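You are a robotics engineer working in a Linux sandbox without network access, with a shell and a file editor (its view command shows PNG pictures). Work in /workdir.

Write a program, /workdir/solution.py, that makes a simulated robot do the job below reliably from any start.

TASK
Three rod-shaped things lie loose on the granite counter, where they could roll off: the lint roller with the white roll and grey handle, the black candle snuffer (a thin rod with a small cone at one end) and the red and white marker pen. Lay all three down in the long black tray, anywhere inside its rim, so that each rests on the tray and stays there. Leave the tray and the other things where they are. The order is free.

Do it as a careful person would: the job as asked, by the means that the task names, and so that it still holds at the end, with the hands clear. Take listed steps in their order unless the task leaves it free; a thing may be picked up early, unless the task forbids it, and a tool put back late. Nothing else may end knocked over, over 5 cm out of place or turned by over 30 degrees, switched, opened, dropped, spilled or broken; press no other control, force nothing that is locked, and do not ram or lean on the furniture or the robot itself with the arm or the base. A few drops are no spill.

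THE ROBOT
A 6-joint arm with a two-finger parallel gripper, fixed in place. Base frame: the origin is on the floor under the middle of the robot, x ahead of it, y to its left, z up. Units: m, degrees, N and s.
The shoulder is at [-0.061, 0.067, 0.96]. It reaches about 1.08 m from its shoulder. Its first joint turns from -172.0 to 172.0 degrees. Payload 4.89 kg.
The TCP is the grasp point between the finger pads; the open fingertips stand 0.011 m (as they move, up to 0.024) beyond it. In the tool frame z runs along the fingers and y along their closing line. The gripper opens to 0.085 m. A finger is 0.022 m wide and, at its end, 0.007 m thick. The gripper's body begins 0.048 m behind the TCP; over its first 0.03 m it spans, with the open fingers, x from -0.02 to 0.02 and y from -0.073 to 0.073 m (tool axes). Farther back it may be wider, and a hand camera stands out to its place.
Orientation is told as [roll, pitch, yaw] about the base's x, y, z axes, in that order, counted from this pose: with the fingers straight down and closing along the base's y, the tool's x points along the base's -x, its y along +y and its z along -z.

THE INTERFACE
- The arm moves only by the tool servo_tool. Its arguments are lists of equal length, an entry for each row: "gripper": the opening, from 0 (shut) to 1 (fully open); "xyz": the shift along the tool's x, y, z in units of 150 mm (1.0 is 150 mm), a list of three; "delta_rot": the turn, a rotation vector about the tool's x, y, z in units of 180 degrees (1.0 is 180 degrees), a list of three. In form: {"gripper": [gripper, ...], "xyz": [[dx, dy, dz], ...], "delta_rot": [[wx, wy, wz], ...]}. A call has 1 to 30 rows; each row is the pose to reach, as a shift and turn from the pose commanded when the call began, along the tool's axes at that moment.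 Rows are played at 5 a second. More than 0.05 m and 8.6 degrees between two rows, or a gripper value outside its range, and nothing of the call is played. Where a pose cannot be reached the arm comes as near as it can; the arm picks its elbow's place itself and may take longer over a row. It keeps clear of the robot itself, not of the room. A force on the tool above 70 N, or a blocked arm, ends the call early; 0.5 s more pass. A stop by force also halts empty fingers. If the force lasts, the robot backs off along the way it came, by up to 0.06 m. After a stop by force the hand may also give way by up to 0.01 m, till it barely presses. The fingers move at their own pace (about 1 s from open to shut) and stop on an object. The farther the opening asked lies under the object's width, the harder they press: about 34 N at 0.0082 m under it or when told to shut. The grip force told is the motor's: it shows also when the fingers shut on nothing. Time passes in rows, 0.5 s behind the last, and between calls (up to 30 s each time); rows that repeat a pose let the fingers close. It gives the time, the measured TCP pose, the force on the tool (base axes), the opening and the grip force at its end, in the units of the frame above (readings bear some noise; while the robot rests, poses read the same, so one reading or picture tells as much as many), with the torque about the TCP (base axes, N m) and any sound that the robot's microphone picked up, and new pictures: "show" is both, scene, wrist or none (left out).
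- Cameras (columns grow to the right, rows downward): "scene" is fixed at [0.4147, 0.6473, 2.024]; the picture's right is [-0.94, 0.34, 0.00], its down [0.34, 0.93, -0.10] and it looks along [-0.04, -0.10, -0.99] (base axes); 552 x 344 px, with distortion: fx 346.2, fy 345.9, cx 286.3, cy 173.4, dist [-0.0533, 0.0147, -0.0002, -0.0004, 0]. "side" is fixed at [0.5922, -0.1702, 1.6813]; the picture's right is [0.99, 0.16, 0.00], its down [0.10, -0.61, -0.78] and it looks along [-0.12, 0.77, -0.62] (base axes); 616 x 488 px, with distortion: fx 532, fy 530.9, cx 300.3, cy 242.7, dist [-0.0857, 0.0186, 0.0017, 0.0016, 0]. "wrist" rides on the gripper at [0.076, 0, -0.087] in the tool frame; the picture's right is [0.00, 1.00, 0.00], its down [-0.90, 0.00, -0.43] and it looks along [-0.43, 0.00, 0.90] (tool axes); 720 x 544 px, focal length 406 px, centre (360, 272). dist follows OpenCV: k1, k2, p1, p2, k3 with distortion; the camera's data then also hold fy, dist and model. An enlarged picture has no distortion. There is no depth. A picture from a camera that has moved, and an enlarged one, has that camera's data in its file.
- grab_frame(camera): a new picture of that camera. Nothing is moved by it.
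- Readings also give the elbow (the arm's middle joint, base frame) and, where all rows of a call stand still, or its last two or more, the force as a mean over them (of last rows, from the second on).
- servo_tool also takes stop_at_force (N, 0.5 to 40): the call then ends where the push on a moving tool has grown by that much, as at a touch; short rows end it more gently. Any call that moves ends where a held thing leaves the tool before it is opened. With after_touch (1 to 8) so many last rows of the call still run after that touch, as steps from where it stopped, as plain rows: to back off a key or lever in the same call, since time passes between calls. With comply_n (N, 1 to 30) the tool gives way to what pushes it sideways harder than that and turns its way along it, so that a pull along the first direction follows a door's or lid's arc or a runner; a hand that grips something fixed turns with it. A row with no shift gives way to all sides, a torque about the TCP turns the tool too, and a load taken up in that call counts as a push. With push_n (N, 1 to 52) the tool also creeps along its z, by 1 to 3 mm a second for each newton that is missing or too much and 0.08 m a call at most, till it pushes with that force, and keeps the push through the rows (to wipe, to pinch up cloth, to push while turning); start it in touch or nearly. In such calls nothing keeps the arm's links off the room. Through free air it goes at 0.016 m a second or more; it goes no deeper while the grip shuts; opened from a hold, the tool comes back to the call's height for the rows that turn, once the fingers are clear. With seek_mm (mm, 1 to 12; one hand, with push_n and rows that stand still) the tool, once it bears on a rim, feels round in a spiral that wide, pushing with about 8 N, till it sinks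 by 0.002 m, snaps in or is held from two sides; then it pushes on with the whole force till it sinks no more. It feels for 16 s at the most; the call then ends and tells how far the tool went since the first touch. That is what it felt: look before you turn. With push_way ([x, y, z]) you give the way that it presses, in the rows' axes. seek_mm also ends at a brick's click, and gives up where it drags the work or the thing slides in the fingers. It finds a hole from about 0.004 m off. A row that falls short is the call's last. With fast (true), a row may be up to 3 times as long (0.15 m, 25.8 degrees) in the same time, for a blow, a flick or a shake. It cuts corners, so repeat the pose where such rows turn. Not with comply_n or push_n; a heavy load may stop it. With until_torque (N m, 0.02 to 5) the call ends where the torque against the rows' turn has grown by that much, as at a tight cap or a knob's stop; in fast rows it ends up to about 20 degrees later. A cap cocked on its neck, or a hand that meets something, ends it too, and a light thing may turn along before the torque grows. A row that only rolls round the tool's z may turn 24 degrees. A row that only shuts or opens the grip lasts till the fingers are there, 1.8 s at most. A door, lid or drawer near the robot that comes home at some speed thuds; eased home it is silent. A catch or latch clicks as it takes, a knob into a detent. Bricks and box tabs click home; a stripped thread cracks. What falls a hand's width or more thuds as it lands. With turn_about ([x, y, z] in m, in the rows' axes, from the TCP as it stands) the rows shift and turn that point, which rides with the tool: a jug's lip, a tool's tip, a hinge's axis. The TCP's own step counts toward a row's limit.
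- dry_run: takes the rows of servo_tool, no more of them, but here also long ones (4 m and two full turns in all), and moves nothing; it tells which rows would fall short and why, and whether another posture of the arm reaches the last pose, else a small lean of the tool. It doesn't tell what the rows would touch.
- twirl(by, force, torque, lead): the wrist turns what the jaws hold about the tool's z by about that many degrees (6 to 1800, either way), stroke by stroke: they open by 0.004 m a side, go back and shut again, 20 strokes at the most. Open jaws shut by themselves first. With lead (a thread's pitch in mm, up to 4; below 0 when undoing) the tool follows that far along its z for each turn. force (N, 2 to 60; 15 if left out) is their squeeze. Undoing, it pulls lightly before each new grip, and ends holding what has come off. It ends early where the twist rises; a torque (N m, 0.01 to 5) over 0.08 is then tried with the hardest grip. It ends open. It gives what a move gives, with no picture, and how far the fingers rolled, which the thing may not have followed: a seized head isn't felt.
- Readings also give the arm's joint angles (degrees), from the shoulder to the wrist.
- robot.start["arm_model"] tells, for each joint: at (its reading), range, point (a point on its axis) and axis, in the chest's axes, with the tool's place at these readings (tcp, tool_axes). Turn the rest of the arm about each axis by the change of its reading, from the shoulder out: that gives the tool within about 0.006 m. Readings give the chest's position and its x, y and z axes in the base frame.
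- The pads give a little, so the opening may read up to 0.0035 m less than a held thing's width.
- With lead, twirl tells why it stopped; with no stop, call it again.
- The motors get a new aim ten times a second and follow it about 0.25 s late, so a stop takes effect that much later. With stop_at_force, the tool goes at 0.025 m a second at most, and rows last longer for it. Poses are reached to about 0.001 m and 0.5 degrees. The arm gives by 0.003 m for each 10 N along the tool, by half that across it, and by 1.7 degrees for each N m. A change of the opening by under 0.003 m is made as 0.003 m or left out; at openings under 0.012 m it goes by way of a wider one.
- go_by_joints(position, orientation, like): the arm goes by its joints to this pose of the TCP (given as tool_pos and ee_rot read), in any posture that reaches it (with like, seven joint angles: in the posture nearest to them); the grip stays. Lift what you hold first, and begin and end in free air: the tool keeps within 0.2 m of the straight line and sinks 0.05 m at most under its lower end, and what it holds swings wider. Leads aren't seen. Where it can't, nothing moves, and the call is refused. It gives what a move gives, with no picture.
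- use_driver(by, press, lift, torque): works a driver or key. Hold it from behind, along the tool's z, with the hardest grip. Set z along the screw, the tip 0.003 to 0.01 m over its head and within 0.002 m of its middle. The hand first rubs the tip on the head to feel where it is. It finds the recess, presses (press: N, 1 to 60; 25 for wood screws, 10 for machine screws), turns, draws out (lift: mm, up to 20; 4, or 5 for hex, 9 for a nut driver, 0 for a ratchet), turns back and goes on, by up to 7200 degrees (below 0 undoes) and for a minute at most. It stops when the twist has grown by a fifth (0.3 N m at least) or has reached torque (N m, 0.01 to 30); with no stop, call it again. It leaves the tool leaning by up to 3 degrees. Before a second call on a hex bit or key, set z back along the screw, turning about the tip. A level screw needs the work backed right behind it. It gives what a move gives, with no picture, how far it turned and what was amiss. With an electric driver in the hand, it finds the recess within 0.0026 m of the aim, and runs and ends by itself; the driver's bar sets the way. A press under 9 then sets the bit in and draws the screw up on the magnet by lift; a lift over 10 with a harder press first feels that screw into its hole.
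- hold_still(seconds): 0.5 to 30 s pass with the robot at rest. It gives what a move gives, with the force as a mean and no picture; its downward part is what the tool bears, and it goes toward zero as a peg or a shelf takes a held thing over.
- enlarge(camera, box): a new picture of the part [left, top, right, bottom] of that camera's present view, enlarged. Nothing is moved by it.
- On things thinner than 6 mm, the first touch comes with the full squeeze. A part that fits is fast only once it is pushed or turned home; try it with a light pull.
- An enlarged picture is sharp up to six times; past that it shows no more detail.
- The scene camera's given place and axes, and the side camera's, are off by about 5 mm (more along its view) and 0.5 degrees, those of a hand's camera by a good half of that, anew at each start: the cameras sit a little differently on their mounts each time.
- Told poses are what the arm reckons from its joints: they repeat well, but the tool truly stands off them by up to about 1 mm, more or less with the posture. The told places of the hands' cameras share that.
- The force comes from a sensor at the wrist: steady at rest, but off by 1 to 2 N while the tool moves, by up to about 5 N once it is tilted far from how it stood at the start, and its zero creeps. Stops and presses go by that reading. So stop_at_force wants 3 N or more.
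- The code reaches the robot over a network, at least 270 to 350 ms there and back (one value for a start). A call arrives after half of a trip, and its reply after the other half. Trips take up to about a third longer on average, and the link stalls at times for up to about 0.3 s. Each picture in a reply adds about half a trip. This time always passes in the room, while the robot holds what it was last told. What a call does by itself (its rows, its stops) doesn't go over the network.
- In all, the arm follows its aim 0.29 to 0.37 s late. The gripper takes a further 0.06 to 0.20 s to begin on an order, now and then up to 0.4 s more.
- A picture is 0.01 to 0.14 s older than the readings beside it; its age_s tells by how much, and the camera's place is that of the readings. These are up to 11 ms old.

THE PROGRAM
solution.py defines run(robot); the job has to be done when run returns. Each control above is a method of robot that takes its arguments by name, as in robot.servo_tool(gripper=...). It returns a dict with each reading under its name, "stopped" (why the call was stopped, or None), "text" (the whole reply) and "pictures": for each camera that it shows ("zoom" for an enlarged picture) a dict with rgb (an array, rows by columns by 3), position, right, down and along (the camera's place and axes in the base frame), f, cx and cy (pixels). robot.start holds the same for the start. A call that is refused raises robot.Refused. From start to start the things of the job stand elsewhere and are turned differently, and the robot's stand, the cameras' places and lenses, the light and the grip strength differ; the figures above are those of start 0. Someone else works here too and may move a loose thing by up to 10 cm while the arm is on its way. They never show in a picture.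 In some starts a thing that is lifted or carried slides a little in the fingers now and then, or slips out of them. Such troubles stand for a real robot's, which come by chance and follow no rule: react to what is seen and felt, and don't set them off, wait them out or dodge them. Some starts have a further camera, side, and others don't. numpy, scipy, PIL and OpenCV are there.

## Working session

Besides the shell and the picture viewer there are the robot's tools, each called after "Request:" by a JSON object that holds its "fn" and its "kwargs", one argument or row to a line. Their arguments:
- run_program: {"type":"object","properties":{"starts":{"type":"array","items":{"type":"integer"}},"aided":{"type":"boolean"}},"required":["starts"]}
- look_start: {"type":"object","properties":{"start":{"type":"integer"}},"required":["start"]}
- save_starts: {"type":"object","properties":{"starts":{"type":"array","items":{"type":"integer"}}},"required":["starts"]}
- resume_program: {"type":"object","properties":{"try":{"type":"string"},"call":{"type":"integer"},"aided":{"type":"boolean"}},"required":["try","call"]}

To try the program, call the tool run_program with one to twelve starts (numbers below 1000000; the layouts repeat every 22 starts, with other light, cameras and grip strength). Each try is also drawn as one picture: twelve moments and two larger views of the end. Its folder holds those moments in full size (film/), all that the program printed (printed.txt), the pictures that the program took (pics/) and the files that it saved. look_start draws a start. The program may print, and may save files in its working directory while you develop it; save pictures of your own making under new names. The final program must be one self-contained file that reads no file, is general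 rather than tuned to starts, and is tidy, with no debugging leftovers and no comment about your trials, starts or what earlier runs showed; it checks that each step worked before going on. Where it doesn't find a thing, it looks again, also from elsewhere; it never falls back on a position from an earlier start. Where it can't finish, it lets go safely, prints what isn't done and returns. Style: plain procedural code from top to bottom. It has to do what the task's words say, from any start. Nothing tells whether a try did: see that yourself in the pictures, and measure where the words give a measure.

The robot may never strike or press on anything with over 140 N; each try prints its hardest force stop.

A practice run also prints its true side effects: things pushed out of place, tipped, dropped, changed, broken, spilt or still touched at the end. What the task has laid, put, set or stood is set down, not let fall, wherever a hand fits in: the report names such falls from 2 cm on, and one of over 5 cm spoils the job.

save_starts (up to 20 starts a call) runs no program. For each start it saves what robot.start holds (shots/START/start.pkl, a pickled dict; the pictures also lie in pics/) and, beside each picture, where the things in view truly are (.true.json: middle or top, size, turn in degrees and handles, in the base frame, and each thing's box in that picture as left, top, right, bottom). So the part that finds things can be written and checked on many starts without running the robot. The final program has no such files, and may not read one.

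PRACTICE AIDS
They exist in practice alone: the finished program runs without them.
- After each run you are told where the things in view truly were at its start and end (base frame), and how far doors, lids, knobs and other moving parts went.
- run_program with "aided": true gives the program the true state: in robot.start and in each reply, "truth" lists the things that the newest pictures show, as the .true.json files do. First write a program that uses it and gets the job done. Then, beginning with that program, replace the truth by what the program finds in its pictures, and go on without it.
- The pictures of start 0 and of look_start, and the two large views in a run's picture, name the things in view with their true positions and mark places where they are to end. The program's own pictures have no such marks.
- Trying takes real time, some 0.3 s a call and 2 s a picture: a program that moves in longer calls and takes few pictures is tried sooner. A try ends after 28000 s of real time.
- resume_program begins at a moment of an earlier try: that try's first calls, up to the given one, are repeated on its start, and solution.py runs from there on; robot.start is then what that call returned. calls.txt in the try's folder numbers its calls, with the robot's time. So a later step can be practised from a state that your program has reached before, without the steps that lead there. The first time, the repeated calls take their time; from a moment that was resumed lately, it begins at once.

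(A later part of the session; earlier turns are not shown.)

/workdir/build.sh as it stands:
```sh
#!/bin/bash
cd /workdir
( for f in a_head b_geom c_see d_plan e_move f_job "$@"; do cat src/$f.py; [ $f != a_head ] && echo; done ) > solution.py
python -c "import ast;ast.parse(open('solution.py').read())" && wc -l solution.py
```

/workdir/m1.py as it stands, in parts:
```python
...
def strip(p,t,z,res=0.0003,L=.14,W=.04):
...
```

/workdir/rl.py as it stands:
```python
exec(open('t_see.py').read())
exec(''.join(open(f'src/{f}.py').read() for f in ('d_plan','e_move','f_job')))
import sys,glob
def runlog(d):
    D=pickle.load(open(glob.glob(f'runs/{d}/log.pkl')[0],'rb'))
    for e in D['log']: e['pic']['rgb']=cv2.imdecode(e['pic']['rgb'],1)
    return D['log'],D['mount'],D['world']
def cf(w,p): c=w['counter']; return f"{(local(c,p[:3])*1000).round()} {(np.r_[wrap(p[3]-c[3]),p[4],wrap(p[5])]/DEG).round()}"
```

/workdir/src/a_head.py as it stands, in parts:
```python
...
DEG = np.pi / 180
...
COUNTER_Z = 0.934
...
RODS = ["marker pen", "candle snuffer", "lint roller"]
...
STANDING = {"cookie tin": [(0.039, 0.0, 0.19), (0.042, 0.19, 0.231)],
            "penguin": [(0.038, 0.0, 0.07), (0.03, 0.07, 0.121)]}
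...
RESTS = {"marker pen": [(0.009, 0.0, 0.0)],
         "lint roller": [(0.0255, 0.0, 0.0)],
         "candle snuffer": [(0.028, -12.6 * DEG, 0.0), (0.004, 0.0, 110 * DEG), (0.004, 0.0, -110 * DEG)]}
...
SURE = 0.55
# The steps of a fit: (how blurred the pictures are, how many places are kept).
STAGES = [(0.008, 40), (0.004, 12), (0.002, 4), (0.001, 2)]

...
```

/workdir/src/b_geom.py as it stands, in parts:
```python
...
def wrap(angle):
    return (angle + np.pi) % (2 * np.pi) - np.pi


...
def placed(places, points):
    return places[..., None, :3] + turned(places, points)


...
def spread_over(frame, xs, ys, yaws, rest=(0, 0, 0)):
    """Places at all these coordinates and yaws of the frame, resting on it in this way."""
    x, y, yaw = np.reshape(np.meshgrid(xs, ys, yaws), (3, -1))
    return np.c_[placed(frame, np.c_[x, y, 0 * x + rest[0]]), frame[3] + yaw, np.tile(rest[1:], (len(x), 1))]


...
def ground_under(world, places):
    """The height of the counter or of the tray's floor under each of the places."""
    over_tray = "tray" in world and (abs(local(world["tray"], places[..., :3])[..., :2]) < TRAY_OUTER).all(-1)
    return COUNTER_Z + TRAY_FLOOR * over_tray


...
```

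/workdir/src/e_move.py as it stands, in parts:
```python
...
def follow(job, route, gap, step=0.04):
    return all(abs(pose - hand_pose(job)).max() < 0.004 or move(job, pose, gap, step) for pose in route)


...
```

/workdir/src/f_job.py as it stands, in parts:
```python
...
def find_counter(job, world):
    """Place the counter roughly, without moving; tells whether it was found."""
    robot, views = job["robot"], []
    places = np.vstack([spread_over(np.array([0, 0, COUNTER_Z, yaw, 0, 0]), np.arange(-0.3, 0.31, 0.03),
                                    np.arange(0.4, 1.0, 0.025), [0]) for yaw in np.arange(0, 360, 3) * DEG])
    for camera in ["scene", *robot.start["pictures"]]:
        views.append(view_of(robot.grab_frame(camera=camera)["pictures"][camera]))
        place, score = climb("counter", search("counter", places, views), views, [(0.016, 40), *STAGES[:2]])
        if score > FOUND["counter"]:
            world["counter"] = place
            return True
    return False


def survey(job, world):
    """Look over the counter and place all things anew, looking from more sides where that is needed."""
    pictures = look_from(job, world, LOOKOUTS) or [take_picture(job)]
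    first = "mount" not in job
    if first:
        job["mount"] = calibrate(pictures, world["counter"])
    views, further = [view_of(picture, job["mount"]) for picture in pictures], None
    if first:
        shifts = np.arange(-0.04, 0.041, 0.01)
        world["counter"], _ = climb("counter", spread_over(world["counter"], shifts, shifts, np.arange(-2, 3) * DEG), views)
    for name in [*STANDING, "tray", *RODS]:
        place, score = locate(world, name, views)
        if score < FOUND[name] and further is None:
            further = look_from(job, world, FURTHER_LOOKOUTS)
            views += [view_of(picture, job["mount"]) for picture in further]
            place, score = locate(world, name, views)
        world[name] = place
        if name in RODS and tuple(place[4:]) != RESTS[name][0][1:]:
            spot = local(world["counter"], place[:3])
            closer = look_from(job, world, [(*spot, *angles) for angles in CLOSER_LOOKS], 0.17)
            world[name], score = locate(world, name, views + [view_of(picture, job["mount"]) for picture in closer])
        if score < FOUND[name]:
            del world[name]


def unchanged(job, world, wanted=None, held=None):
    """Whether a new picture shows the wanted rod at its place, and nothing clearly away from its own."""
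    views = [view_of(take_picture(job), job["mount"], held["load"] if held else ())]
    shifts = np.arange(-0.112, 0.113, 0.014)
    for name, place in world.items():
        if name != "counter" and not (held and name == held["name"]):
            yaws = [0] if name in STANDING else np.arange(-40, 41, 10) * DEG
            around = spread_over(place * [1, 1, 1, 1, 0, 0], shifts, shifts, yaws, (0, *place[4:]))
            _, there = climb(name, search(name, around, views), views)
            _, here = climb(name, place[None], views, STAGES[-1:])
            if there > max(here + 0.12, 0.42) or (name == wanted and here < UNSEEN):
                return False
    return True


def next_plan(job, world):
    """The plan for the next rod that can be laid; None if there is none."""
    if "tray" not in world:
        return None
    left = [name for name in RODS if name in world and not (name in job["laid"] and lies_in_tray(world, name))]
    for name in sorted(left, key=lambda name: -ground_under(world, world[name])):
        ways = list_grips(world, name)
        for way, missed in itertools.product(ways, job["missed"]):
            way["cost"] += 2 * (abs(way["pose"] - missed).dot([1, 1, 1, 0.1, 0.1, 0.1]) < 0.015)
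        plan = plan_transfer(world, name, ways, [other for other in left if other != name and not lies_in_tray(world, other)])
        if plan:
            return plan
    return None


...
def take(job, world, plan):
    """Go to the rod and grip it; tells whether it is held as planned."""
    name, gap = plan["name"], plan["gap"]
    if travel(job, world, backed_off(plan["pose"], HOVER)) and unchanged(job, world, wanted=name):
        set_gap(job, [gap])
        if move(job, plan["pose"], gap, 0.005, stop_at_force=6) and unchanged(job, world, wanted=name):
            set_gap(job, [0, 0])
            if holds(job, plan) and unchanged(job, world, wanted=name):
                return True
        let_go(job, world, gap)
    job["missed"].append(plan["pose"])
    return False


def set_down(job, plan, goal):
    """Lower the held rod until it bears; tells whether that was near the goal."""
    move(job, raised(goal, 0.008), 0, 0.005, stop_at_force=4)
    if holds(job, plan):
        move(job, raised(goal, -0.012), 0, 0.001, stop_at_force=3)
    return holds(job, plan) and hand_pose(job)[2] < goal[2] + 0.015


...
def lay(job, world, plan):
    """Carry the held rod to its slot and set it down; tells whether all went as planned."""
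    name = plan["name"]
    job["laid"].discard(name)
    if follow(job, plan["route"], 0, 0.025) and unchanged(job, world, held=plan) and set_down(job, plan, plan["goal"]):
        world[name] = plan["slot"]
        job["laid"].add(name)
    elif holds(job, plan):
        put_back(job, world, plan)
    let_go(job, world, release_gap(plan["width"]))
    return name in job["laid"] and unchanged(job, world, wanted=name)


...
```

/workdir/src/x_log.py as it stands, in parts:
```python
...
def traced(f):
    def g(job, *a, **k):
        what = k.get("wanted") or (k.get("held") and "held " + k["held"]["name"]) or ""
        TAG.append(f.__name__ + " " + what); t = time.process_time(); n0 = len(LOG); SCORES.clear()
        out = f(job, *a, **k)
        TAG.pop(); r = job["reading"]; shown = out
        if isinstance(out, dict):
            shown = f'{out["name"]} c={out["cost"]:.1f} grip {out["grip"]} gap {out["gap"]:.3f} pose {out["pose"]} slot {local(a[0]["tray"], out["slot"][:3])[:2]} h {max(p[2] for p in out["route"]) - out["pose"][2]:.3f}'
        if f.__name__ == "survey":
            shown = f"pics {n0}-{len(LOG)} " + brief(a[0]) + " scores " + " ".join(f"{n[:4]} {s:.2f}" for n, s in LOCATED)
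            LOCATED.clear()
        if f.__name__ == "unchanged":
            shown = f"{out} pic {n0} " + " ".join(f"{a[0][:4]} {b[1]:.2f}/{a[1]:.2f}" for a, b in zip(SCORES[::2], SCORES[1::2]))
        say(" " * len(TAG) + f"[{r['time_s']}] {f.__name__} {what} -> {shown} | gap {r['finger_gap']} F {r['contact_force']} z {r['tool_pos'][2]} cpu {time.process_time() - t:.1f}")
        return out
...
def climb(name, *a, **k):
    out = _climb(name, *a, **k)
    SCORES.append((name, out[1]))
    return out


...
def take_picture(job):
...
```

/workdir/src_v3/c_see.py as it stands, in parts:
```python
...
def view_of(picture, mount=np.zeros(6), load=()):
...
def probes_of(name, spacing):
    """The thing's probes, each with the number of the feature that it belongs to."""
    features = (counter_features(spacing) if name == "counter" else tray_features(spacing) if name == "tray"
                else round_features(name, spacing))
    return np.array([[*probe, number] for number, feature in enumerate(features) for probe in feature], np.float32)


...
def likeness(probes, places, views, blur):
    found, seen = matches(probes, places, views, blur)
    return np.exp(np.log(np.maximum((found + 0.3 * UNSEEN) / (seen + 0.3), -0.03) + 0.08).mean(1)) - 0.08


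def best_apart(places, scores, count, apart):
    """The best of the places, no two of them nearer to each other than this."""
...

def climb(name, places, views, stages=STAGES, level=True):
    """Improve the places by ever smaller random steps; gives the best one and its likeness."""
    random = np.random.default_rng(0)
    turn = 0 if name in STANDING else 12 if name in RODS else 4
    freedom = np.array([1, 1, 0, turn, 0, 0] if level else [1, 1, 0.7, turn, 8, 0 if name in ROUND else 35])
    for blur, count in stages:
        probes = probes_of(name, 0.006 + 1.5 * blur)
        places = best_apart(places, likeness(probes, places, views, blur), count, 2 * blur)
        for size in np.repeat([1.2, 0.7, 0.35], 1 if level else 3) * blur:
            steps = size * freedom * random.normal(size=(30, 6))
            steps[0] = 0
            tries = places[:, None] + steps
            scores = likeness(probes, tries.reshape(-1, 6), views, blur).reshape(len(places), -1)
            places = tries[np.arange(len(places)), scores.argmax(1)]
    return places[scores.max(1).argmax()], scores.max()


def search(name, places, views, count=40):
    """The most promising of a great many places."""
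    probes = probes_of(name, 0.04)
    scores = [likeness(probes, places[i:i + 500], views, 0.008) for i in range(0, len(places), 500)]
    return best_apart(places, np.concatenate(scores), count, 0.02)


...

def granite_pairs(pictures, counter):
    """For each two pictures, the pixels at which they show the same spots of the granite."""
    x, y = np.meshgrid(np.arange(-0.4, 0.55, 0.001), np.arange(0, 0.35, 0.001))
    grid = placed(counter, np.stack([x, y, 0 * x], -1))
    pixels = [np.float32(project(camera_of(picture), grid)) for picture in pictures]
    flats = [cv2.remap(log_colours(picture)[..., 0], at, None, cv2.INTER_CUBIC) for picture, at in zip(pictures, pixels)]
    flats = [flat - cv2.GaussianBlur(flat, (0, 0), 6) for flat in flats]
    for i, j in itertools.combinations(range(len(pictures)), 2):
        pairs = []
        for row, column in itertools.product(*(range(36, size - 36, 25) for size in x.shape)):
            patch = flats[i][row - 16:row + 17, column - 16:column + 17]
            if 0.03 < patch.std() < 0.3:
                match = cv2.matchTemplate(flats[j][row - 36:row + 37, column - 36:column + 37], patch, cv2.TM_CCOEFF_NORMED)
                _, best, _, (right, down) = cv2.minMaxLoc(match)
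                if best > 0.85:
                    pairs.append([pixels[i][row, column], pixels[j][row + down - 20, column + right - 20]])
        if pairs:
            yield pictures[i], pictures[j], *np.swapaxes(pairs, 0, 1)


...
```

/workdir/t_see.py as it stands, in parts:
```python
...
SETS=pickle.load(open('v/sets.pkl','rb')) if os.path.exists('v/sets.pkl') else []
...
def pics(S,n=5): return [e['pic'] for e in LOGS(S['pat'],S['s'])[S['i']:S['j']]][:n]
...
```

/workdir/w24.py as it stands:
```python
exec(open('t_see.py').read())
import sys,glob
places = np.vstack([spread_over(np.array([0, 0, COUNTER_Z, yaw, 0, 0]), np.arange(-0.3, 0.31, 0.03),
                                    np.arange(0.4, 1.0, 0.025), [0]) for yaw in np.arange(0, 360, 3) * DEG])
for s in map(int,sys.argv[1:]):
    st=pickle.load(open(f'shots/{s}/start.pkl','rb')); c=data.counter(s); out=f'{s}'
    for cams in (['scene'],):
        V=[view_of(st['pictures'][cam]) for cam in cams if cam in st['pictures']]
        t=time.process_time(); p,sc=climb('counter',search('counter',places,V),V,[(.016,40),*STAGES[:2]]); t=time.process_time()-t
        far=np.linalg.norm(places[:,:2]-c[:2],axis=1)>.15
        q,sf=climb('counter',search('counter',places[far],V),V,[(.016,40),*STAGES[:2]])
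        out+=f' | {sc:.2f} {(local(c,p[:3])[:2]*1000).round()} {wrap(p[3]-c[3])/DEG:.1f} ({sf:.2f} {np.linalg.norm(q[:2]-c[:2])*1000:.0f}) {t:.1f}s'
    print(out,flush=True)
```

View /workdir/v/a.png

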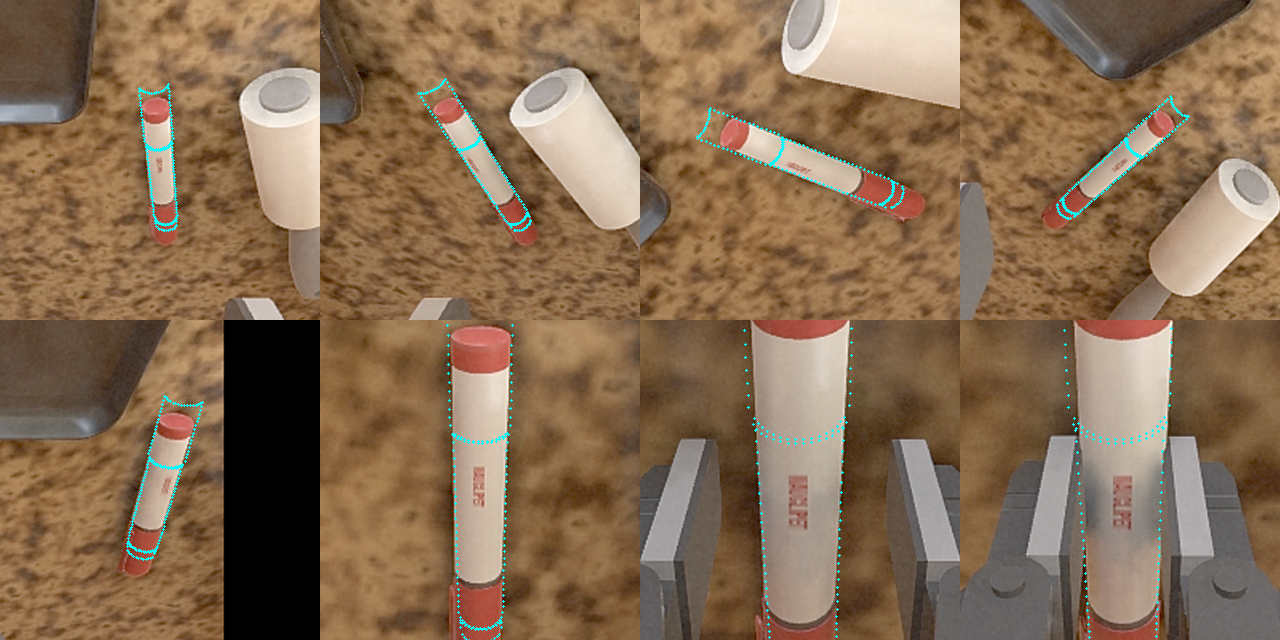

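```bash
cd /workdir && cat > w33.py <<'E'
exec(open('rl.py').read())
rng=np.random.default_rng(1)
CONF={'a':(.014,10,.008,.04),'b':(.014,10,.005,.03),'c':(.01,7.5,.004,.03),'d':(.014,10,.008,.02)}
R={}
for S in SETS[int(sys.argv[1])::4]:
  V=[view_of(p,S['mount']) for p in pics(S)]; W={k:np.array(v) for k,v in S['P'].items()}
  for n in [*RODS,'tray','penguin']:
    t=W[n]
    if n in RODS and (abs(t[4]-RESTS[n][0][1])>4*DEG or abs(wrap(t[5]))>.2): continue
    for k,(step,dy,blur,sp) in CONF.items():
        o=rng.uniform(0,1,3)
        yaws=[0] if n in STANDING else (np.arange(0,180 if n=='tray' else 360,dy)+o[2]*dy)*DEG
        G=spread_over(W['counter'],np.arange(-.42,.56,step)+o[0]*step,np.arange(0,.43,step)+o[1]*step,yaws,RESTS.get(n,[(0,0,0)])[0])
        if n in RODS: G[:,2]+=ground_under(W,G)-COUNTER_Z
        t0=time.process_time(); pr=probes_of(n,sp); sc=np.concatenate([likeness(pr,G[i:i+500],V,blur) for i in range(0,len(G),500)]); t0=time.process_time()-t0
        E=[[-.06,0,0],[.06,0,0]] if n not in STANDING else [[0,0,0]]
        d=np.linalg.norm(placed(G,E)-placed(t,E),axis=-1).max(-1)
        if n=='tray': d=np.minimum(d,np.linalg.norm(placed(G,E[::-1])-placed(t,E),axis=-1).max(-1))
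        best=sc[d<.02].max(); R.setdefault((n,k),[]).append((best,sc[d>.04].max(),(sc[d>.02]>best).sum(),t0))
for k,v in R.items():
    v=np.array(v); print(k,f'true min {v[:,0].min():.2f} med {np.median(v[:,0]):.2f} false max {v[:,1].max():.2f} med {np.median(v[:,1]):.2f} ranks',np.sort(v[:,2])[::-1][:6].astype(int),f't {v[:,3].mean():.2f}')
E
export OMP_NUM_THREADS=1 OPENBLAS_NUM_THREADS=1; (python w33.py 0 > v/o1.txt 2>&1 &  python w33.py 1 > v/o2.txt 2>&1; wait); cat v/o1.txt v/o2.txt
```

```text
('marker pen', 'a') true min 0.22 med 0.28 false max 0.35 med 0.27 ranks [39  2  1  1  1  1] t 0.59
('marker pen', 'b') true min 0.26 med 0.34 false max 0.37 med 0.32 ranks [1 1 1 1 0 0] t 0.67
('marker pen', 'c') true min 0.33 med 0.38 false max 0.37 med 0.34 ranks [2 1 1 0 0 0] t 1.71
('marker pen', 'd') true min 0.22 med 0.28 false max 0.34 med 0.28 ranks [3 3 2 2 1 1] t 0.76
('candle snuffer', 'a') true min 0.33 med 0.39 false max 0.43 med 0.41 ranks [11  6  5  5  4  4] t 0.70
('candle snuffer', 'b') true min 0.33 med 0.47 false max 0.45 med 0.42 ranks [11  2  0  0  0  0] t 0.78
('candle snuffer', 'c') true min 0.37 med 0.54 false max 0.47 med 0.40 ranks [2 1 0 0 0 0] t 2.09
('candle snuffer', 'd') true min 0.33 med 0.43 false max 0.46 med 0.41 ranks [19 10  4  4  2  2] t 1.00
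('lint roller', 'a') true min 0.32 med 0.40 false max 0.32 med 0.29 ranks [0 0 0 0 0 0] t 0.69
('lint roller', 'b') true min 0.32 med 0.46 false max 0.36 med 0.29 ranks [0 0 0 0 0 0] t 0.91
('lint roller', 'c') true min 0.37 med 0.52 false max 0.34 med 0.30 ranks [0 0 0 0 0 0] t 2.39
('lint roller', 'd') true min 0.34 med 0.44 false max 0.31 med 0.29 ranks [0 0 0 0 0 0] t 1.09
('tray', 'a') true min 0.61 med 0.65 false max 0.50 med 0.45 ranks [0 0 0 0 0 0] t 0.41
('tray', 'b') true min 0.50 med 0.59 false max 0.46 med 0.38 ranks [0 0 0 0 0 0] t 0.57
('tray', 'c') true min 0.55 med 0.64 false max 0.46 med 0.39 ranks [0 0 0 0 0 0] t 1.48
('tray', 'd') true min 0.54 med 0.66 false max 0.52 med 0.43 ranks [0 0 0 0 0 0] t 0.73
('penguin', 'a') true min 0.22 med 0.31 false max 0.22 med 0.18 ranks [0 0 0 0 0 0] t 0.02
('penguin', 'b') true min 0.27 med 0.33 false max 0.23 med 0.17 ranks [0 0 0 0 0 0] t 0.03
('penguin', 'c') true min 0.30 med 0.35 false max 0.22 med 0.18 ranks [0 0 0 0 0 0] t 0.05
('penguin', 'd') true min 0.25 med 0.30 false max 0.22 med 0.18 ranks [0 0 0 0 0 0] t 0.03
('marker pen', 'a') true min 0.24 med 0.34 false max 0.35 med 0.32 ranks [1 1 0 0 0 0] t 0.57
('marker pen', 'b') true min 0.25 med 0.33 false max 0.38 med 0.31 ranks [3 3 1 1 0 0] t 0.68
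('marker pen', 'c') true min 0.32 med 0.39 false max 0.38 med 0.36 ranks [2 1 0 0 0 0] t 1.71
('marker pen', 'd') true min 0.22 med 0.33 false max 0.35 med 0.32 ranks [3 3 1 1 0 0] t 0.75
('candle snuffer', 'a') true min 0.33 med 0.44 false max 0.49 med 0.41 ranks [11 10  3  3  2  1] t 0.68
('candle snuffer', 'b') true min 0.35 med 0.52 false max 0.49 med 0.43 ranks [5 3 0 0 0 0] t 0.79
('candle snuffer', 'c') true min 0.38 med 0.57 false max 0.49 med 0.42 ranks [1 0 0 0 0 0] t 2.07
('candle snuffer', 'd') true min 0.35 med 0.45 false max 0.52 med 0.42 ranks [14  5  4  4  3  2] t 1.03
('lint roller', 'a') true min 0.33 med 0.43 false max 0.34 med 0.31 ranks [0 0 0 0 0 0] t 0.69
('lint roller', 'b') true min 0.34 med 0.47 false max 0.36 med 0.30 ranks [0 0 0 0 0 0] t 0.89
('lint roller', 'c') true min 0.36 med 0.55 false max 0.39 med 0.31 ranks [0 0 0 0 0 0] t 2.35
('lint roller', 'd') true min 0.34 med 0.47 false max 0.35 med 0.30 ranks [0 0 0 0 0 0] t 1.07
('tray', 'a') true min 0.58 med 0.63 false max 0.50 med 0.46 ranks [0 0 0 0 0 0] t 0.40
('tray', 'b') true min 0.47 med 0.59 false max 0.45 med 0.39 ranks [0 0 0 0 0 0] t 0.53
('tray', 'c') true min 0.52 med 0.61 false max 0.47 med 0.38 ranks [0 0 0 0 0 0] t 1.43
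('tray', 'd') true min 0.56 med 0.64 false max 0.48 med 0.43 ranks [0 0 0 0 0 0] t 0.69
('penguin', 'a') true min 0.25 med 0.30 false max 0.24 med 0.18 ranks [0 0 0 0 0 0] t 0.02
('penguin', 'b') true min 0.28 med 0.34 false max 0.24 med 0.17 ranks [0 0 0 0 0 0] t 0.02
('penguin', 'c') true min 0.32 med 0.37 false max 0.23 med 0.18 ranks [0 0 0 0 0 0] t 0.05
('penguin', 'd') true min 0.26 med 0.29 false max 0.23 med 0.18 ranks [0 0 0 0 0 0] t 0.03
```

```bash
cd /workdir && python - <<'E'
s=open('src/c_see.py').read()
a=s.index('def search('); b=s.index('def granite_pairs')
s=s[:a]+'''def search(name, places, views, blur):
    """The most promising of a great many places."""
    probes = probes_of(name, 0.03)
    scores = [likeness(probes, places[i:i + 500], views, blur) for i in range(0, len(places), 500)]
    return best_apart(places, np.concatenate(scores), 40, 0.02)


def likely_places(world, name, views, rest, blur):
    """The most promising places for the thing, resting in this way anywhere on the counter or in the tray."""
    xs, ys = np.arange(-0.42, 0.56, 0.006 + blur), np.arange(0, 0.43, 0.006 + blur)
    yaws = [0] if name in STANDING else np.arange(0, 180 if name == "tray" else 360, 7.5) * DEG
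    places = spread_over(world["counter"], xs, ys, yaws, rest)
    if name in RODS:
        places[:, 2] += ground_under(world, places) - COUNTER_Z
    return search(name, places, views, blur)


def locate(world, name, views):
    """The thing's place and its likeness there. A rod may also lie toppled, or lean on something."""
    rests = RESTS.get(name, [(0, 0, 0)])
    level, level_score = climb(name, likely_places(world, name, views, rests[0], 0.004), views, STAGES[1:])
    if name not in RODS:
        return level, level_score
    fits = [climb(name, level[None], views, STAGES, level=False)]
    for lift, rest in itertools.product((0.01, 0.022, 0), rests):
        if max(score for _, score in fits) < SURE:
            places = likely_places(world, name, views, np.add(rest, (lift, 0, 0)), 0.008)
            fits.append(climb(name, places, views, STAGES, level=False))
    place, score = max(fits, key=lambda fit: fit[1])
    return (place, score) if score > level_score + 0.05 else (level, level_score)


'''+s[b:]
s=s.replace("def climb(name, places, views, stages=STAGES, level=True):","def climb(name, places, views, stages, level=True):")
open('src/c_see.py','w').write(s)
s=open('src/a_head.py').read()
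s=s.replace("STAGES = [(0.008, 40), (0.004, 12), (0.002, 4), (0.001, 2)]","STAGES = [(0.008, 40), (0.004, 20), (0.002, 6), (0.001, 2)]")
open('src/a_head.py','w').write(s)
s=open('src/f_job.py').read()
s=s.replace('search("counter", places, views), views','search("counter", places, views, 0.008), views')
s=s.replace('''        world["counter"], _ = climb("counter", spread_over(world["counter"], shifts, shifts, np.arange(-2, 3) * DEG), views)
''','''        around = spread_over(world["counter"], shifts, shifts, np.arange(-2, 3) * DEG)
        world["counter"], _ = climb("counter", around, views, STAGES)
''')
a=s.index('def unchanged'); b=s.index('def next_plan')
s=s[:a]+'''def unchanged(job, world, wanted, load=()):
    """Whether a new picture shows the wanted thing at its place, and no other clearly away from its own."""
    views = [view_of(take_picture(job), job["mount"], load)]
    shifts = np.arange(-0.11, 0.111, 0.01)
    for name, place in world.items():
        if name != "counter" and not (len(load) and name in RODS):
            yaws = [0] if name in STANDING else np.arange(-42, 43, 7) * DEG
            around = spread_over(place * [1, 1, 1, 1, 0, 0], shifts, shifts, yaws, (0, *place[4:]))
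            _, there = climb(name, search(name, around, views, 0.004), views, STAGES[1:])
            _, here = climb(name, place[None], views, STAGES[-1:])
            if there > here + (0.12 if name == wanted else 0.3):
                return False
    return True


'''+s[b:]
s=s.replace("unchanged(job, world, wanted=name)","unchanged(job, world, name)")
s=s.replace('''    if follow(job, plan["route"], 0, 0.025) and unchanged(job, world, held=plan) and set_down(job, plan, plan["goal"]):
''','''    arrived = follow(job, plan["route"], 0, 0.025) and unchanged(job, world, "tray", plan["load"])
    if arrived and set_down(job, plan, plan["goal"]):
''')
open('src/f_job.py','w').write(s)
s=open('src/x_log.py').read()
s=s.replace('''what = k.get("wanted") or (k.get("held") and "held " + k["held"]["name"]) or ""''','''what = a[1] if f.__name__ == "unchanged" else ""''')
open('src/x_log.py','w').write(s)
E
cat w21.py
```

```text
exec(open('t_see.py').read())
import sys
sub=SETS[int(sys.argv[1])::int(sys.argv[2])]
def dist(n,p,G):
    E=[[-.08,0,0],[.08,0,.03*(n=='candle snuffer')]] if n not in STANDING else [[0,0,0]]
    d=np.linalg.norm(placed(G,E)-placed(p,E),axis=-1).max(-1)
    return d if n!='tray' else min(d,np.linalg.norm(placed(G,E[::-1])-placed(p,E),axis=-1).max(-1))
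for S in sub:
  V=[view_of(p,S['mount']) for p in pics(S)]; W=S['P']; out=f"{S['pat']} {S['s']:2d} {S['i']:2d}"; t=time.time()
  for n in sys.argv[3:] or ['tray',*STANDING,*RODS]:
    g,sg=locate(W,n,V)
    out+=f' | {n[:4]} {sg:.2f} {dist(n,W[n],g)*1000:2.0f}'+(f' {np.r_[(g[2]-.934)*1000,g[4:]/DEG].round().astype(int)}' if g[4] else '')
  print(out,f'{time.time()-t:.1f}',flush=True)
```

```bash
cd /workdir && export OMP_NUM_THREADS=1 OPENBLAS_NUM_THREADS=1; sed -i "s/search('counter',places,V)/search('counter',places,V,.008)/; s/search('counter',places\[far\],V)/search('counter',places[far],V,.008)/" w24.py; (python w21.py 0 2 > v/o1.txt 2>&1 &  python w21.py 1 2 > v/o2.txt 2>&1; wait); cat v/o1.txt v/o2.txt | cut -c1-170
```

```text
007 22  0 | tray 0.65  2 | cook 0.47  0 | peng 0.43  3 | mark 0.70  4 | cand 0.67  2 [ 28 -13   0] | lint 0.73  1 9.3
007 23  0 | tray 0.62  2 | cook 0.47  0 | peng 0.40  2 | mark 0.73  2 | cand 0.67  2 [ 28 -13   0] | lint 0.71  2 7.6
007 24  0 | tray 0.63  3 | cook 0.52  2 | peng 0.39  3 | mark 0.66  1 | cand 0.65  2 [ 28 -13   0] | lint 0.71  2 6.6
007 25  0 | tray 0.65  1 | cook 0.50  1 | peng 0.38  2 | mark 0.66  1 | cand 0.60  1 [ 28 -13   0] | lint 0.54  1 12.3
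007 25 15 | tray 0.63  1 | cook 0.54  1 | peng 0.39  1 | mark 0.66  1 | cand 0.62  1 [ 28 -13   0] | lint 0.53  2 12.6
007 25 36 | tray 0.62  2 | cook 0.53  1 | peng 0.40  1 | mark 0.65  4 | cand 0.62  2 [ 28 -13   0] | lint 0.59  1 9.7
007 26  0 | tray 0.61  1 | cook 0.54  1 | peng 0.41  3 | mark 0.67  3 | cand 0.64  1 [ 28 -13   0] | lint 0.72  1 7.9
007 27  0 | tray 0.65  2 | cook 0.54  2 | peng 0.42  3 | mark 0.72  2 | cand 0.68  2 [ 28 -13   0] | lint 0.59  2 7.6
007 28  0 | tray 0.58  2 | cook 0.46  1 | peng 0.37  1 | mark 0.63  4 | cand 0.60  1 [ 28 -13   0] | lint 0.52  2 12.1
007 29  0 | tray 0.63  2 | cook 0.46  1 | peng 0.39  3 | mark 0.73  2 | cand 0.67  1 [ 28 -13   0] | lint 0.70  2 7.2
007 30  0 | tray 0.65  2 | cook 0.53  1 | peng 0.39  2 | mark 0.70  2 | cand 0.64  1 [ 28 -13   0] | lint 0.67  1 8.7
007 31  0 | tray 0.65  2 | cook 0.49  1 | peng 0.42  2 | mark 0.74  3 | cand 0.67  3 [ 28 -13   0] | lint 0.66  2 8.0
007 31 26 | tray 0.59  1 | cook 0.44  1 | peng 0.41  2 | mark 0.74  5 | cand 0.67  1 [ 28 -13   0] | lint 0.65  2 8.5
007 32  0 | tray 0.63  3 | cook 0.48  1 | peng 0.42  2 | mark 0.67  3 | cand 0.65  2 [ 28 -13   0] | lint 0.68  3 8.7
007 33  0 | tray 0.59  3 | cook 0.56  1 | peng 0.39  2 | mark 0.65  1 | cand 0.73  1 [ 28 -13   0] | lint 0.50  3 13.0
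007 33 28 | tray 0.57  3 | cook 0.57  1 | peng 0.39  1 | mark 0.61  2 | cand 0.51  3 [ 32 -13   0] | lint 0.61  1 9.2
008  0 10 | tray 0.64  2 | cook 0.52  1 | peng 0.44  2 | mark 0.71  3 | cand 0.66  2 [ 28 -13   0] | lint 0.71  1 7.9
008  0 30 | tray 0.60  2 | cook 0.52  0 | peng 0.42  2 | mark 0.64  3 | cand 0.58 58 [ 19 -14  64] | lint 0.63  1 10.0
008  1  7 | tray 0.65  2 | cook 0.50  1 | peng 0.43  3 | mark 0.73  2 | cand 0.70  3 [ 28 -13   0] | lint 0.70  2 8.6
008  1 27 | tray 0.66  2 | cook 0.50  1 | peng 0.42  3 | mark 0.76  2 | cand 0.50 17 [  25    4 -131] | lint 0.69  2 20.6
008  2 10 | tray 0.65  2 | cook 0.55  1 | peng 0.42  2 | mark 0.73  3 | cand 0.67  2 [ 28 -13   0] | lint 0.73  2 8.8
008  2 30 | tray 0.64  2 | cook 0.56  2 | peng 0.44  2 | mark 0.68  3 | cand 0.64 11 [ 28 -13   0] | lint 0.68  1 8.5
008  3  6 | tray 0.62  2 | cook 0.54  2 | peng 0.38  2 | mark 0.64  2 | cand 0.61  2 [ 28 -13   0] | lint 0.54  2 9.6
008  3 26 | tray 0.61  3 | cook 0.54  3 | peng 0.38  2 | mark 0.65  1 | cand 0.59  1 [ 28 -13   0] | lint 0.53  2 13.5
008  4  0 | tray 0.58  2 | cook 0.45  0 | peng 0.38  3 | mark 0.67  2 | cand 0.64  1 [ 28 -13   0] | lint 0.66  2 8.8
008  4 20 | tray 0.55  2 | cook 0.46  1 | peng 0.38  2 | mark 0.64  3 | cand 0.63  1 [ 28 -13   0] | lint 0.67  1 8.8
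008  5  0 | tray 0.65  2 | cook 0.60  0 | peng 0.43  3 | mark 0.74  2 | cand 0.69  2 [ 28 -13   0] | lint 0.57  2 8.5
008  5 20 | tray 0.60  2 | cook 0.56  0 | peng 0.46  4 | mark 0.71  2 | cand 0.69  2 [ 28 -13   0] | lint 0.66  2 8.2
008  6  0 | tray 0.62  0 | cook 0.55  1 | peng 0.40  1 | mark 0.70  2 | cand 0.64  0 [ 28 -13   0] | lint 0.61  2 9.0
008  6 20 | tray 0.60  1 | cook 0.53  1 | peng 0.43  1 | mark 0.73  3 | cand 0.63  1 [ 28 -13   0] | lint 0.69  2 9.1
008  7  0 | tray 0.64  2 | cook 0.57  1 | peng 0.39  1 | mark 0.75  5 | cand 0.67  2 [ 28 -13   0] | lint 0.73  2 8.7
008  7 20 | tray 0.61  2 | cook 0.54  1 | peng 0.40  1 | mark 0.75  4 | cand 0.69  2 [ 28 -13   0] | lint 0.65  2 7.3
007 22 20 | tray 0.61  3 | cook 0.52  1 | peng 0.42  2 | mark 0.68  3 | cand 0.60  3 [ 32 -13   0] | lint 0.63  1 9.5
007 23 20 | tray 0.65  1 | cook 0.47  1 | peng 0.40  2 | mark 0.72  3 | cand 0.63  1 [ 32 -13   0] | lint 0.72  1 7.5
007 24 20 | tray 0.60  2 | cook 0.53  1 | peng 0.40  3 | mark 0.66  3 | cand 0.63  3 [ 32 -13   0] | lint 0.59  5 6.6
007 25  7 | tray 0.63  2 | cook 0.52  1 | peng 0.38  1 | mark 0.64  2 | cand 0.62  1 [ 28 -13   0] | lint 0.52  1 21.0
007 25 23 | tray 0.62  2 | cook 0.54  1 | peng 0.38  2 | mark 0.66  3 | cand 0.63  1 [ 28 -13   0] | lint 0.52  1 13.7
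007 25 51 | tray 0.61  3 | cook 0.54  1 | peng 0.39  1 | mark 0.57  2 | cand 0.56  1 [ 32 -13   0] | lint 0.55  1 11.6
007 26 20 | tray 0.55  1 | cook 0.47  2 | peng 0.39  2 | mark 0.68  2 | cand 0.63  3 [ 32 -13   0] | lint 0.63  1 8.9
007 27 20 | tray 0.60  1 | cook 0.55  2 | peng 0.42  2 | mark 0.72  4 | cand 0.67  2 [ 32 -13   0] | lint 0.67  2 8.4
007 28 20 | tray 0.52  2 | cook 0.46  1 | peng 0.38  2 | mark 0.63  5 | cand 0.60  2 [ 32 -13   0] | lint 0.55  3 7.9
007 29 20 | tray 0.65  3 | cook 0.54  1 | peng 0.39  2 | mark 0.67  3 | cand 0.55  1 [ 32 -13   0] | lint 0.71  1 9.7
007 30 20 | tray 0.64  2 | cook 0.55  0 | peng 0.37  2 | mark 0.66  3 | cand 0.65  7 [ 36 -12   5] | lint 0.65  2 8.3
007 31  8 | tray 0.62  2 | cook 0.44  1 | peng 0.39  2 | mark 0.74  2 | cand 0.68  3 [ 28 -13   0] | lint 0.67  1 8.7
007 31 36 | tray 0.61  2 | cook 0.45  1 | peng 0.39  3 | mark 0.77  5 | cand 0.60  3 [ 32 -13   0] | lint 0.66  1 8.7
007 32 20 | tray 0.66  2 | cook 0.52  1 | peng 0.40  2 | mark 0.72  6 | cand 0.54  4 [ 32 -13   0] | lint 0.70  2 9.0
007 33 13 | tray 0.59  3 | cook 0.55  1 | peng 0.38  1 | mark 0.60  3 | cand 0.72  1 [ 28 -13   0] | lint 0.53  2 13.0
008  0  0 | tray 0.63  2 | cook 0.53  1 | peng 0.42  2 | mark 0.71  3 | cand 0.66  2 [ 28 -13   0] | lint 0.71  1 8.5
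008  0 20 | tray 0.63  2 | cook 0.50  1 | peng 0.43  2 | mark 0.69  2 | cand 0.67  2 [ 28 -13   0] | lint 0.65  1 8.8
008  1  0 | tray 0.65  1 | cook 0.51  2 | peng 0.41  3 | mark 0.73  1 | cand 0.69  3 [ 28 -13   0] | lint 0.70  2 9.0
008  1 17 | tray 0.68  1 | cook 0.49  2 | peng 0.40  3 | mark 0.76  2 | cand 0.69  1 [ 28 -13   0] | lint 0.70  3 9.0
008  2  0 | tray 0.65  2 | cook 0.55  2 | peng 0.43  2 | mark 0.72  3 | cand 0.69  2 [ 28 -13   0] | lint 0.74  2 7.3
008  2 20 | tray 0.68  2 | cook 0.55  2 | peng 0.42  3 | mark 0.74  3 | cand 0.68  1 [ 28 -13   0] | lint 0.67  1 8.3
008  3  0 | tray 0.63  2 | cook 0.58  2 | peng 0.40  2 | mark 0.64  1 | cand 0.60  1 [ 28 -13   0] | lint 0.53  2 14.4
008  3 16 | tray 0.62  2 | cook 0.53  2 | peng 0.39  2 | mark 0.65  1 | cand 0.60  1 [ 28 -13   0] | lint 0.54  3 9.7
008  3 36 | tray 0.61  1 | cook 0.58  3 | peng 0.40  2 | mark 0.62  2 | cand 0.64  3 [ 23 -10 -60] | lint 0.54  2 12.6
008  4 10 | tray 0.59  2 | cook 0.47  1 | peng 0.38  2 | mark 0.64  3 | cand 0.64  1 [ 28 -13   0] | lint 0.67  2 8.5
008  4 30 | tray 0.49  2 | cook 0.44  1 | peng 0.39  2 | mark 0.63  2 | cand 0.57  4 [ 43 -18   6] | lint 0.68  1 10.0
008  5 10 | tray 0.66  2 | cook 0.54  0 | peng 0.43  3 | mark 0.74  2 | cand 0.67  1 [ 28 -13   0] | lint 0.58  2 8.6
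008  5 30 | tray 0.61  2 | cook 0.56  0 | peng 0.44  3 | mark 0.73  2 | cand 0.59  3 [ 32 -13   0] | lint 0.66  2 7.9
008  6 10 | tray 0.63  1 | cook 0.54  1 | peng 0.42  1 | mark 0.72  4 [22 -7  0] | cand 0.64  1 [ 28 -13   0] | lint 0.63  2 9.2
008  6 30 | tray 0.61  0 | cook 0.54  1 | peng 0.42  1 | mark 0.72  2 | cand 0.57 21 [30  3 79] | lint 0.68  2 9.9
008  7 10 | tray 0.61  3 | cook 0.57  1 | peng 0.42  1 | mark 0.75  4 | cand 0.69  2 [ 28 -13   0] | lint 0.74  2 9.8
008  7 30 | tray 0.60  2 | cook 0.56  1 | peng 0.40  1 | mark 0.73  5 | cand 0.64 10 [17 -3 89] | lint 0.65  2 9.6
```

```bash
cd /workdir && ./build.sh x_log && export OMP_NUM_THREADS=1 OPENBLAS_NUM_THREADS=1; (python w24.py $(seq 0 19) > v/o1.txt &  python w24.py $(seq 20 39) > v/o2.txt; wait); cat v/o1.txt v/o2.txt | awk '{printf "%s ; ", $0} END {print ""}' | cut -c1-2500
cat > summ.py <<'E'
import sys,glob,re
for d in sorted(glob.glob(f'runs/{sys.argv[1]}_start*'),key=lambda d:int(d.split('start')[1])):
    T=open(d+'/trace.txt').read().splitlines(); print('==',d)
    for i,l in enumerate(T):
        if ('-> False' in l and ('unchanged' in l or 'set_down' in l)) or 'put_back' in l or ('stopped' in l and 'set_down  -> True' not in T[min(i+1,len(T)-1)]) or ('survey' in l and (len(sys.argv)>2 or int(re.search(r'pics (\d+)-(\d+)',l)[2])-int(re.search(r'pics (\d+)-(\d+)',l)[1])!=5)):
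            print(l.split('| gap')[0][:420])
        elif 'stopped' in l:
            z=float(l.split('short by')[1].strip(' []').split()[-1])
            if not -0.016<z<-0.008: print('   set down off by',round(-z-.012,4),T[i+2].split('->')[0])
    S=[l for l in T if 'survey' in l]
    sc={}
    for l in S:
        for n,v in re.findall(r'(\w{4}) (\d\.\d\d)',l.split('scores')[1].split('|')[0]): sc[n]=min(sc.get(n,1),float(v))
    mg=[float(b)-float(a) for l in T if 'unchanged' in l and '-> True' in l for n,a,b in re.findall(r'(\w{4}) (-?\d\.\d\d)/(\d\.\d\d)',l) if n==l.split('unchanged ')[1][:4]]
    mo=[float(b)-float(a) for l in T if 'unchanged' in l and '-> True' in l for n,a,b in re.findall(r'(\w{4}) (-?\d\.\d\d)/(\d\.\d\d)',l) if n!=l.split('unchanged ')[1][:4]]
    print('   surveys',len(S),'min scores',sc,f'margins {max(mg):.2f} {max(mo):.2f}')
E
```

```text
1104 solution.py
0 | 0.52 [-1. 10.] -0.2 (0.32 574) 0.3s ; 1 | 0.56 [4. 9.] 0.4 (0.30 548) 0.3s ; 2 | 0.57 [-6.  9.] 0.9 (0.32 544) 0.3s ; 3 | 0.44 [ 3. 18.] -0.1 (0.32 596) 0.3s ; 4 | 0.52 [0. 2.] -0.5 (0.30 395) 0.3s ; 5 | 0.51 [5. 3.] -0.6 (0.39 118) 0.4s ; 6 | 0.47 [1. 2.] -0.0 (0.28 106) 0.4s ; 7 | 0.55 [-5. -4.] -0.0 (0.31 197) 0.4s ; 8 | 0.54 [-6.  7.] -0.1 (0.33 212) 0.4s ; 9 | 0.52 [1. 1.] 0.6 (0.32 552) 0.4s ; 10 | 0.47 [12.  1.] 0.9 (0.36 229) 0.4s ; 11 | 0.48 [14. -2.] 0.3 (0.31 244) 0.4s ; 12 | 0.43 [-3. -2.] -0.4 (0.32 233) 0.4s ; 13 | 0.51 [7. 2.] 0.3 (0.29 576) 0.4s ; 14 | 0.47 [-0. -2.] 0.0 (0.27 696) 0.4s ; 15 | 0.49 [-9. -1.] -0.4 (0.30 199) 0.4s ; 16 | 0.47 [8. 6.] 1.5 (0.32 586) 0.4s ; 17 | 0.42 [ -6. -10.] -0.5 (0.30 208) 0.4s ; 18 | 0.53 [-13.   9.] -0.1 (0.32 564) 0.4s ; 19 | 0.55 [ 2. -4.] 0.8 (0.30 542) 0.3s ; 20 | 0.46 [13.  3.] 0.7 (0.33 586) 0.3s ; 21 | 0.48 [11.  3.] 0.5 (0.30 581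) 0.3s ; 22 | 0.47 [ 4. -5.] 0.0 (0.29 114) 0.3s ; 23 | 0.52 [-1.  9.] 0.0 (0.30 134) 0.3s ; 24 | 0.45 [5. 1.] -0.5 (0.28 248) 0.4s ; 25 | 0.53 [-8. -1.] -0.1 (0.36 563) 0.4s ; 26 | 0.54 [-14.  -9.] -0.4 (0.35 67) 0.4s ; 27 | 0.53 [ 2. -1.] 0.1 (0.33 211) 0.4s ; 28 | 0.53 [13.  5.] 0.6 (0.29 521) 0.4s ; 29 | 0.43 [15.  3.] 0.5 (0.30 560) 0.4s ; 30 | 0.50 [ 1. 11.] 0.3 (0.28 148) 0.4s ; 31 | 0.48 [18.  3.] 0.9 (0.28 227) 0.4s ; 32 | 0.53 [-9. -3.] 1.1 (0.31 391) 0.4s ; 33 | 0.43 [18.  9.] 1.7 (0.29 384) 0.4s ; 34 | 0.41 [-3. -3.] 0.3 (0.28 235) 0.4s ; 35 | 0.46 [17.  2.] -0.4 (0.33 534) 0.5s ; 36 | 0.51 [-8.  1.] -0.6 (0.30 209) 0.4s ; 37 | 0.50 [-3.  2.] -0.4 (0.31 578) 0.4s ; 38 | 0.48 [13.  1.] 0.4 (0.36 236) 0.4s ; 39 | 0.45 [4. 1.] -0.1 (0.28 572) 0.4s ; 
```

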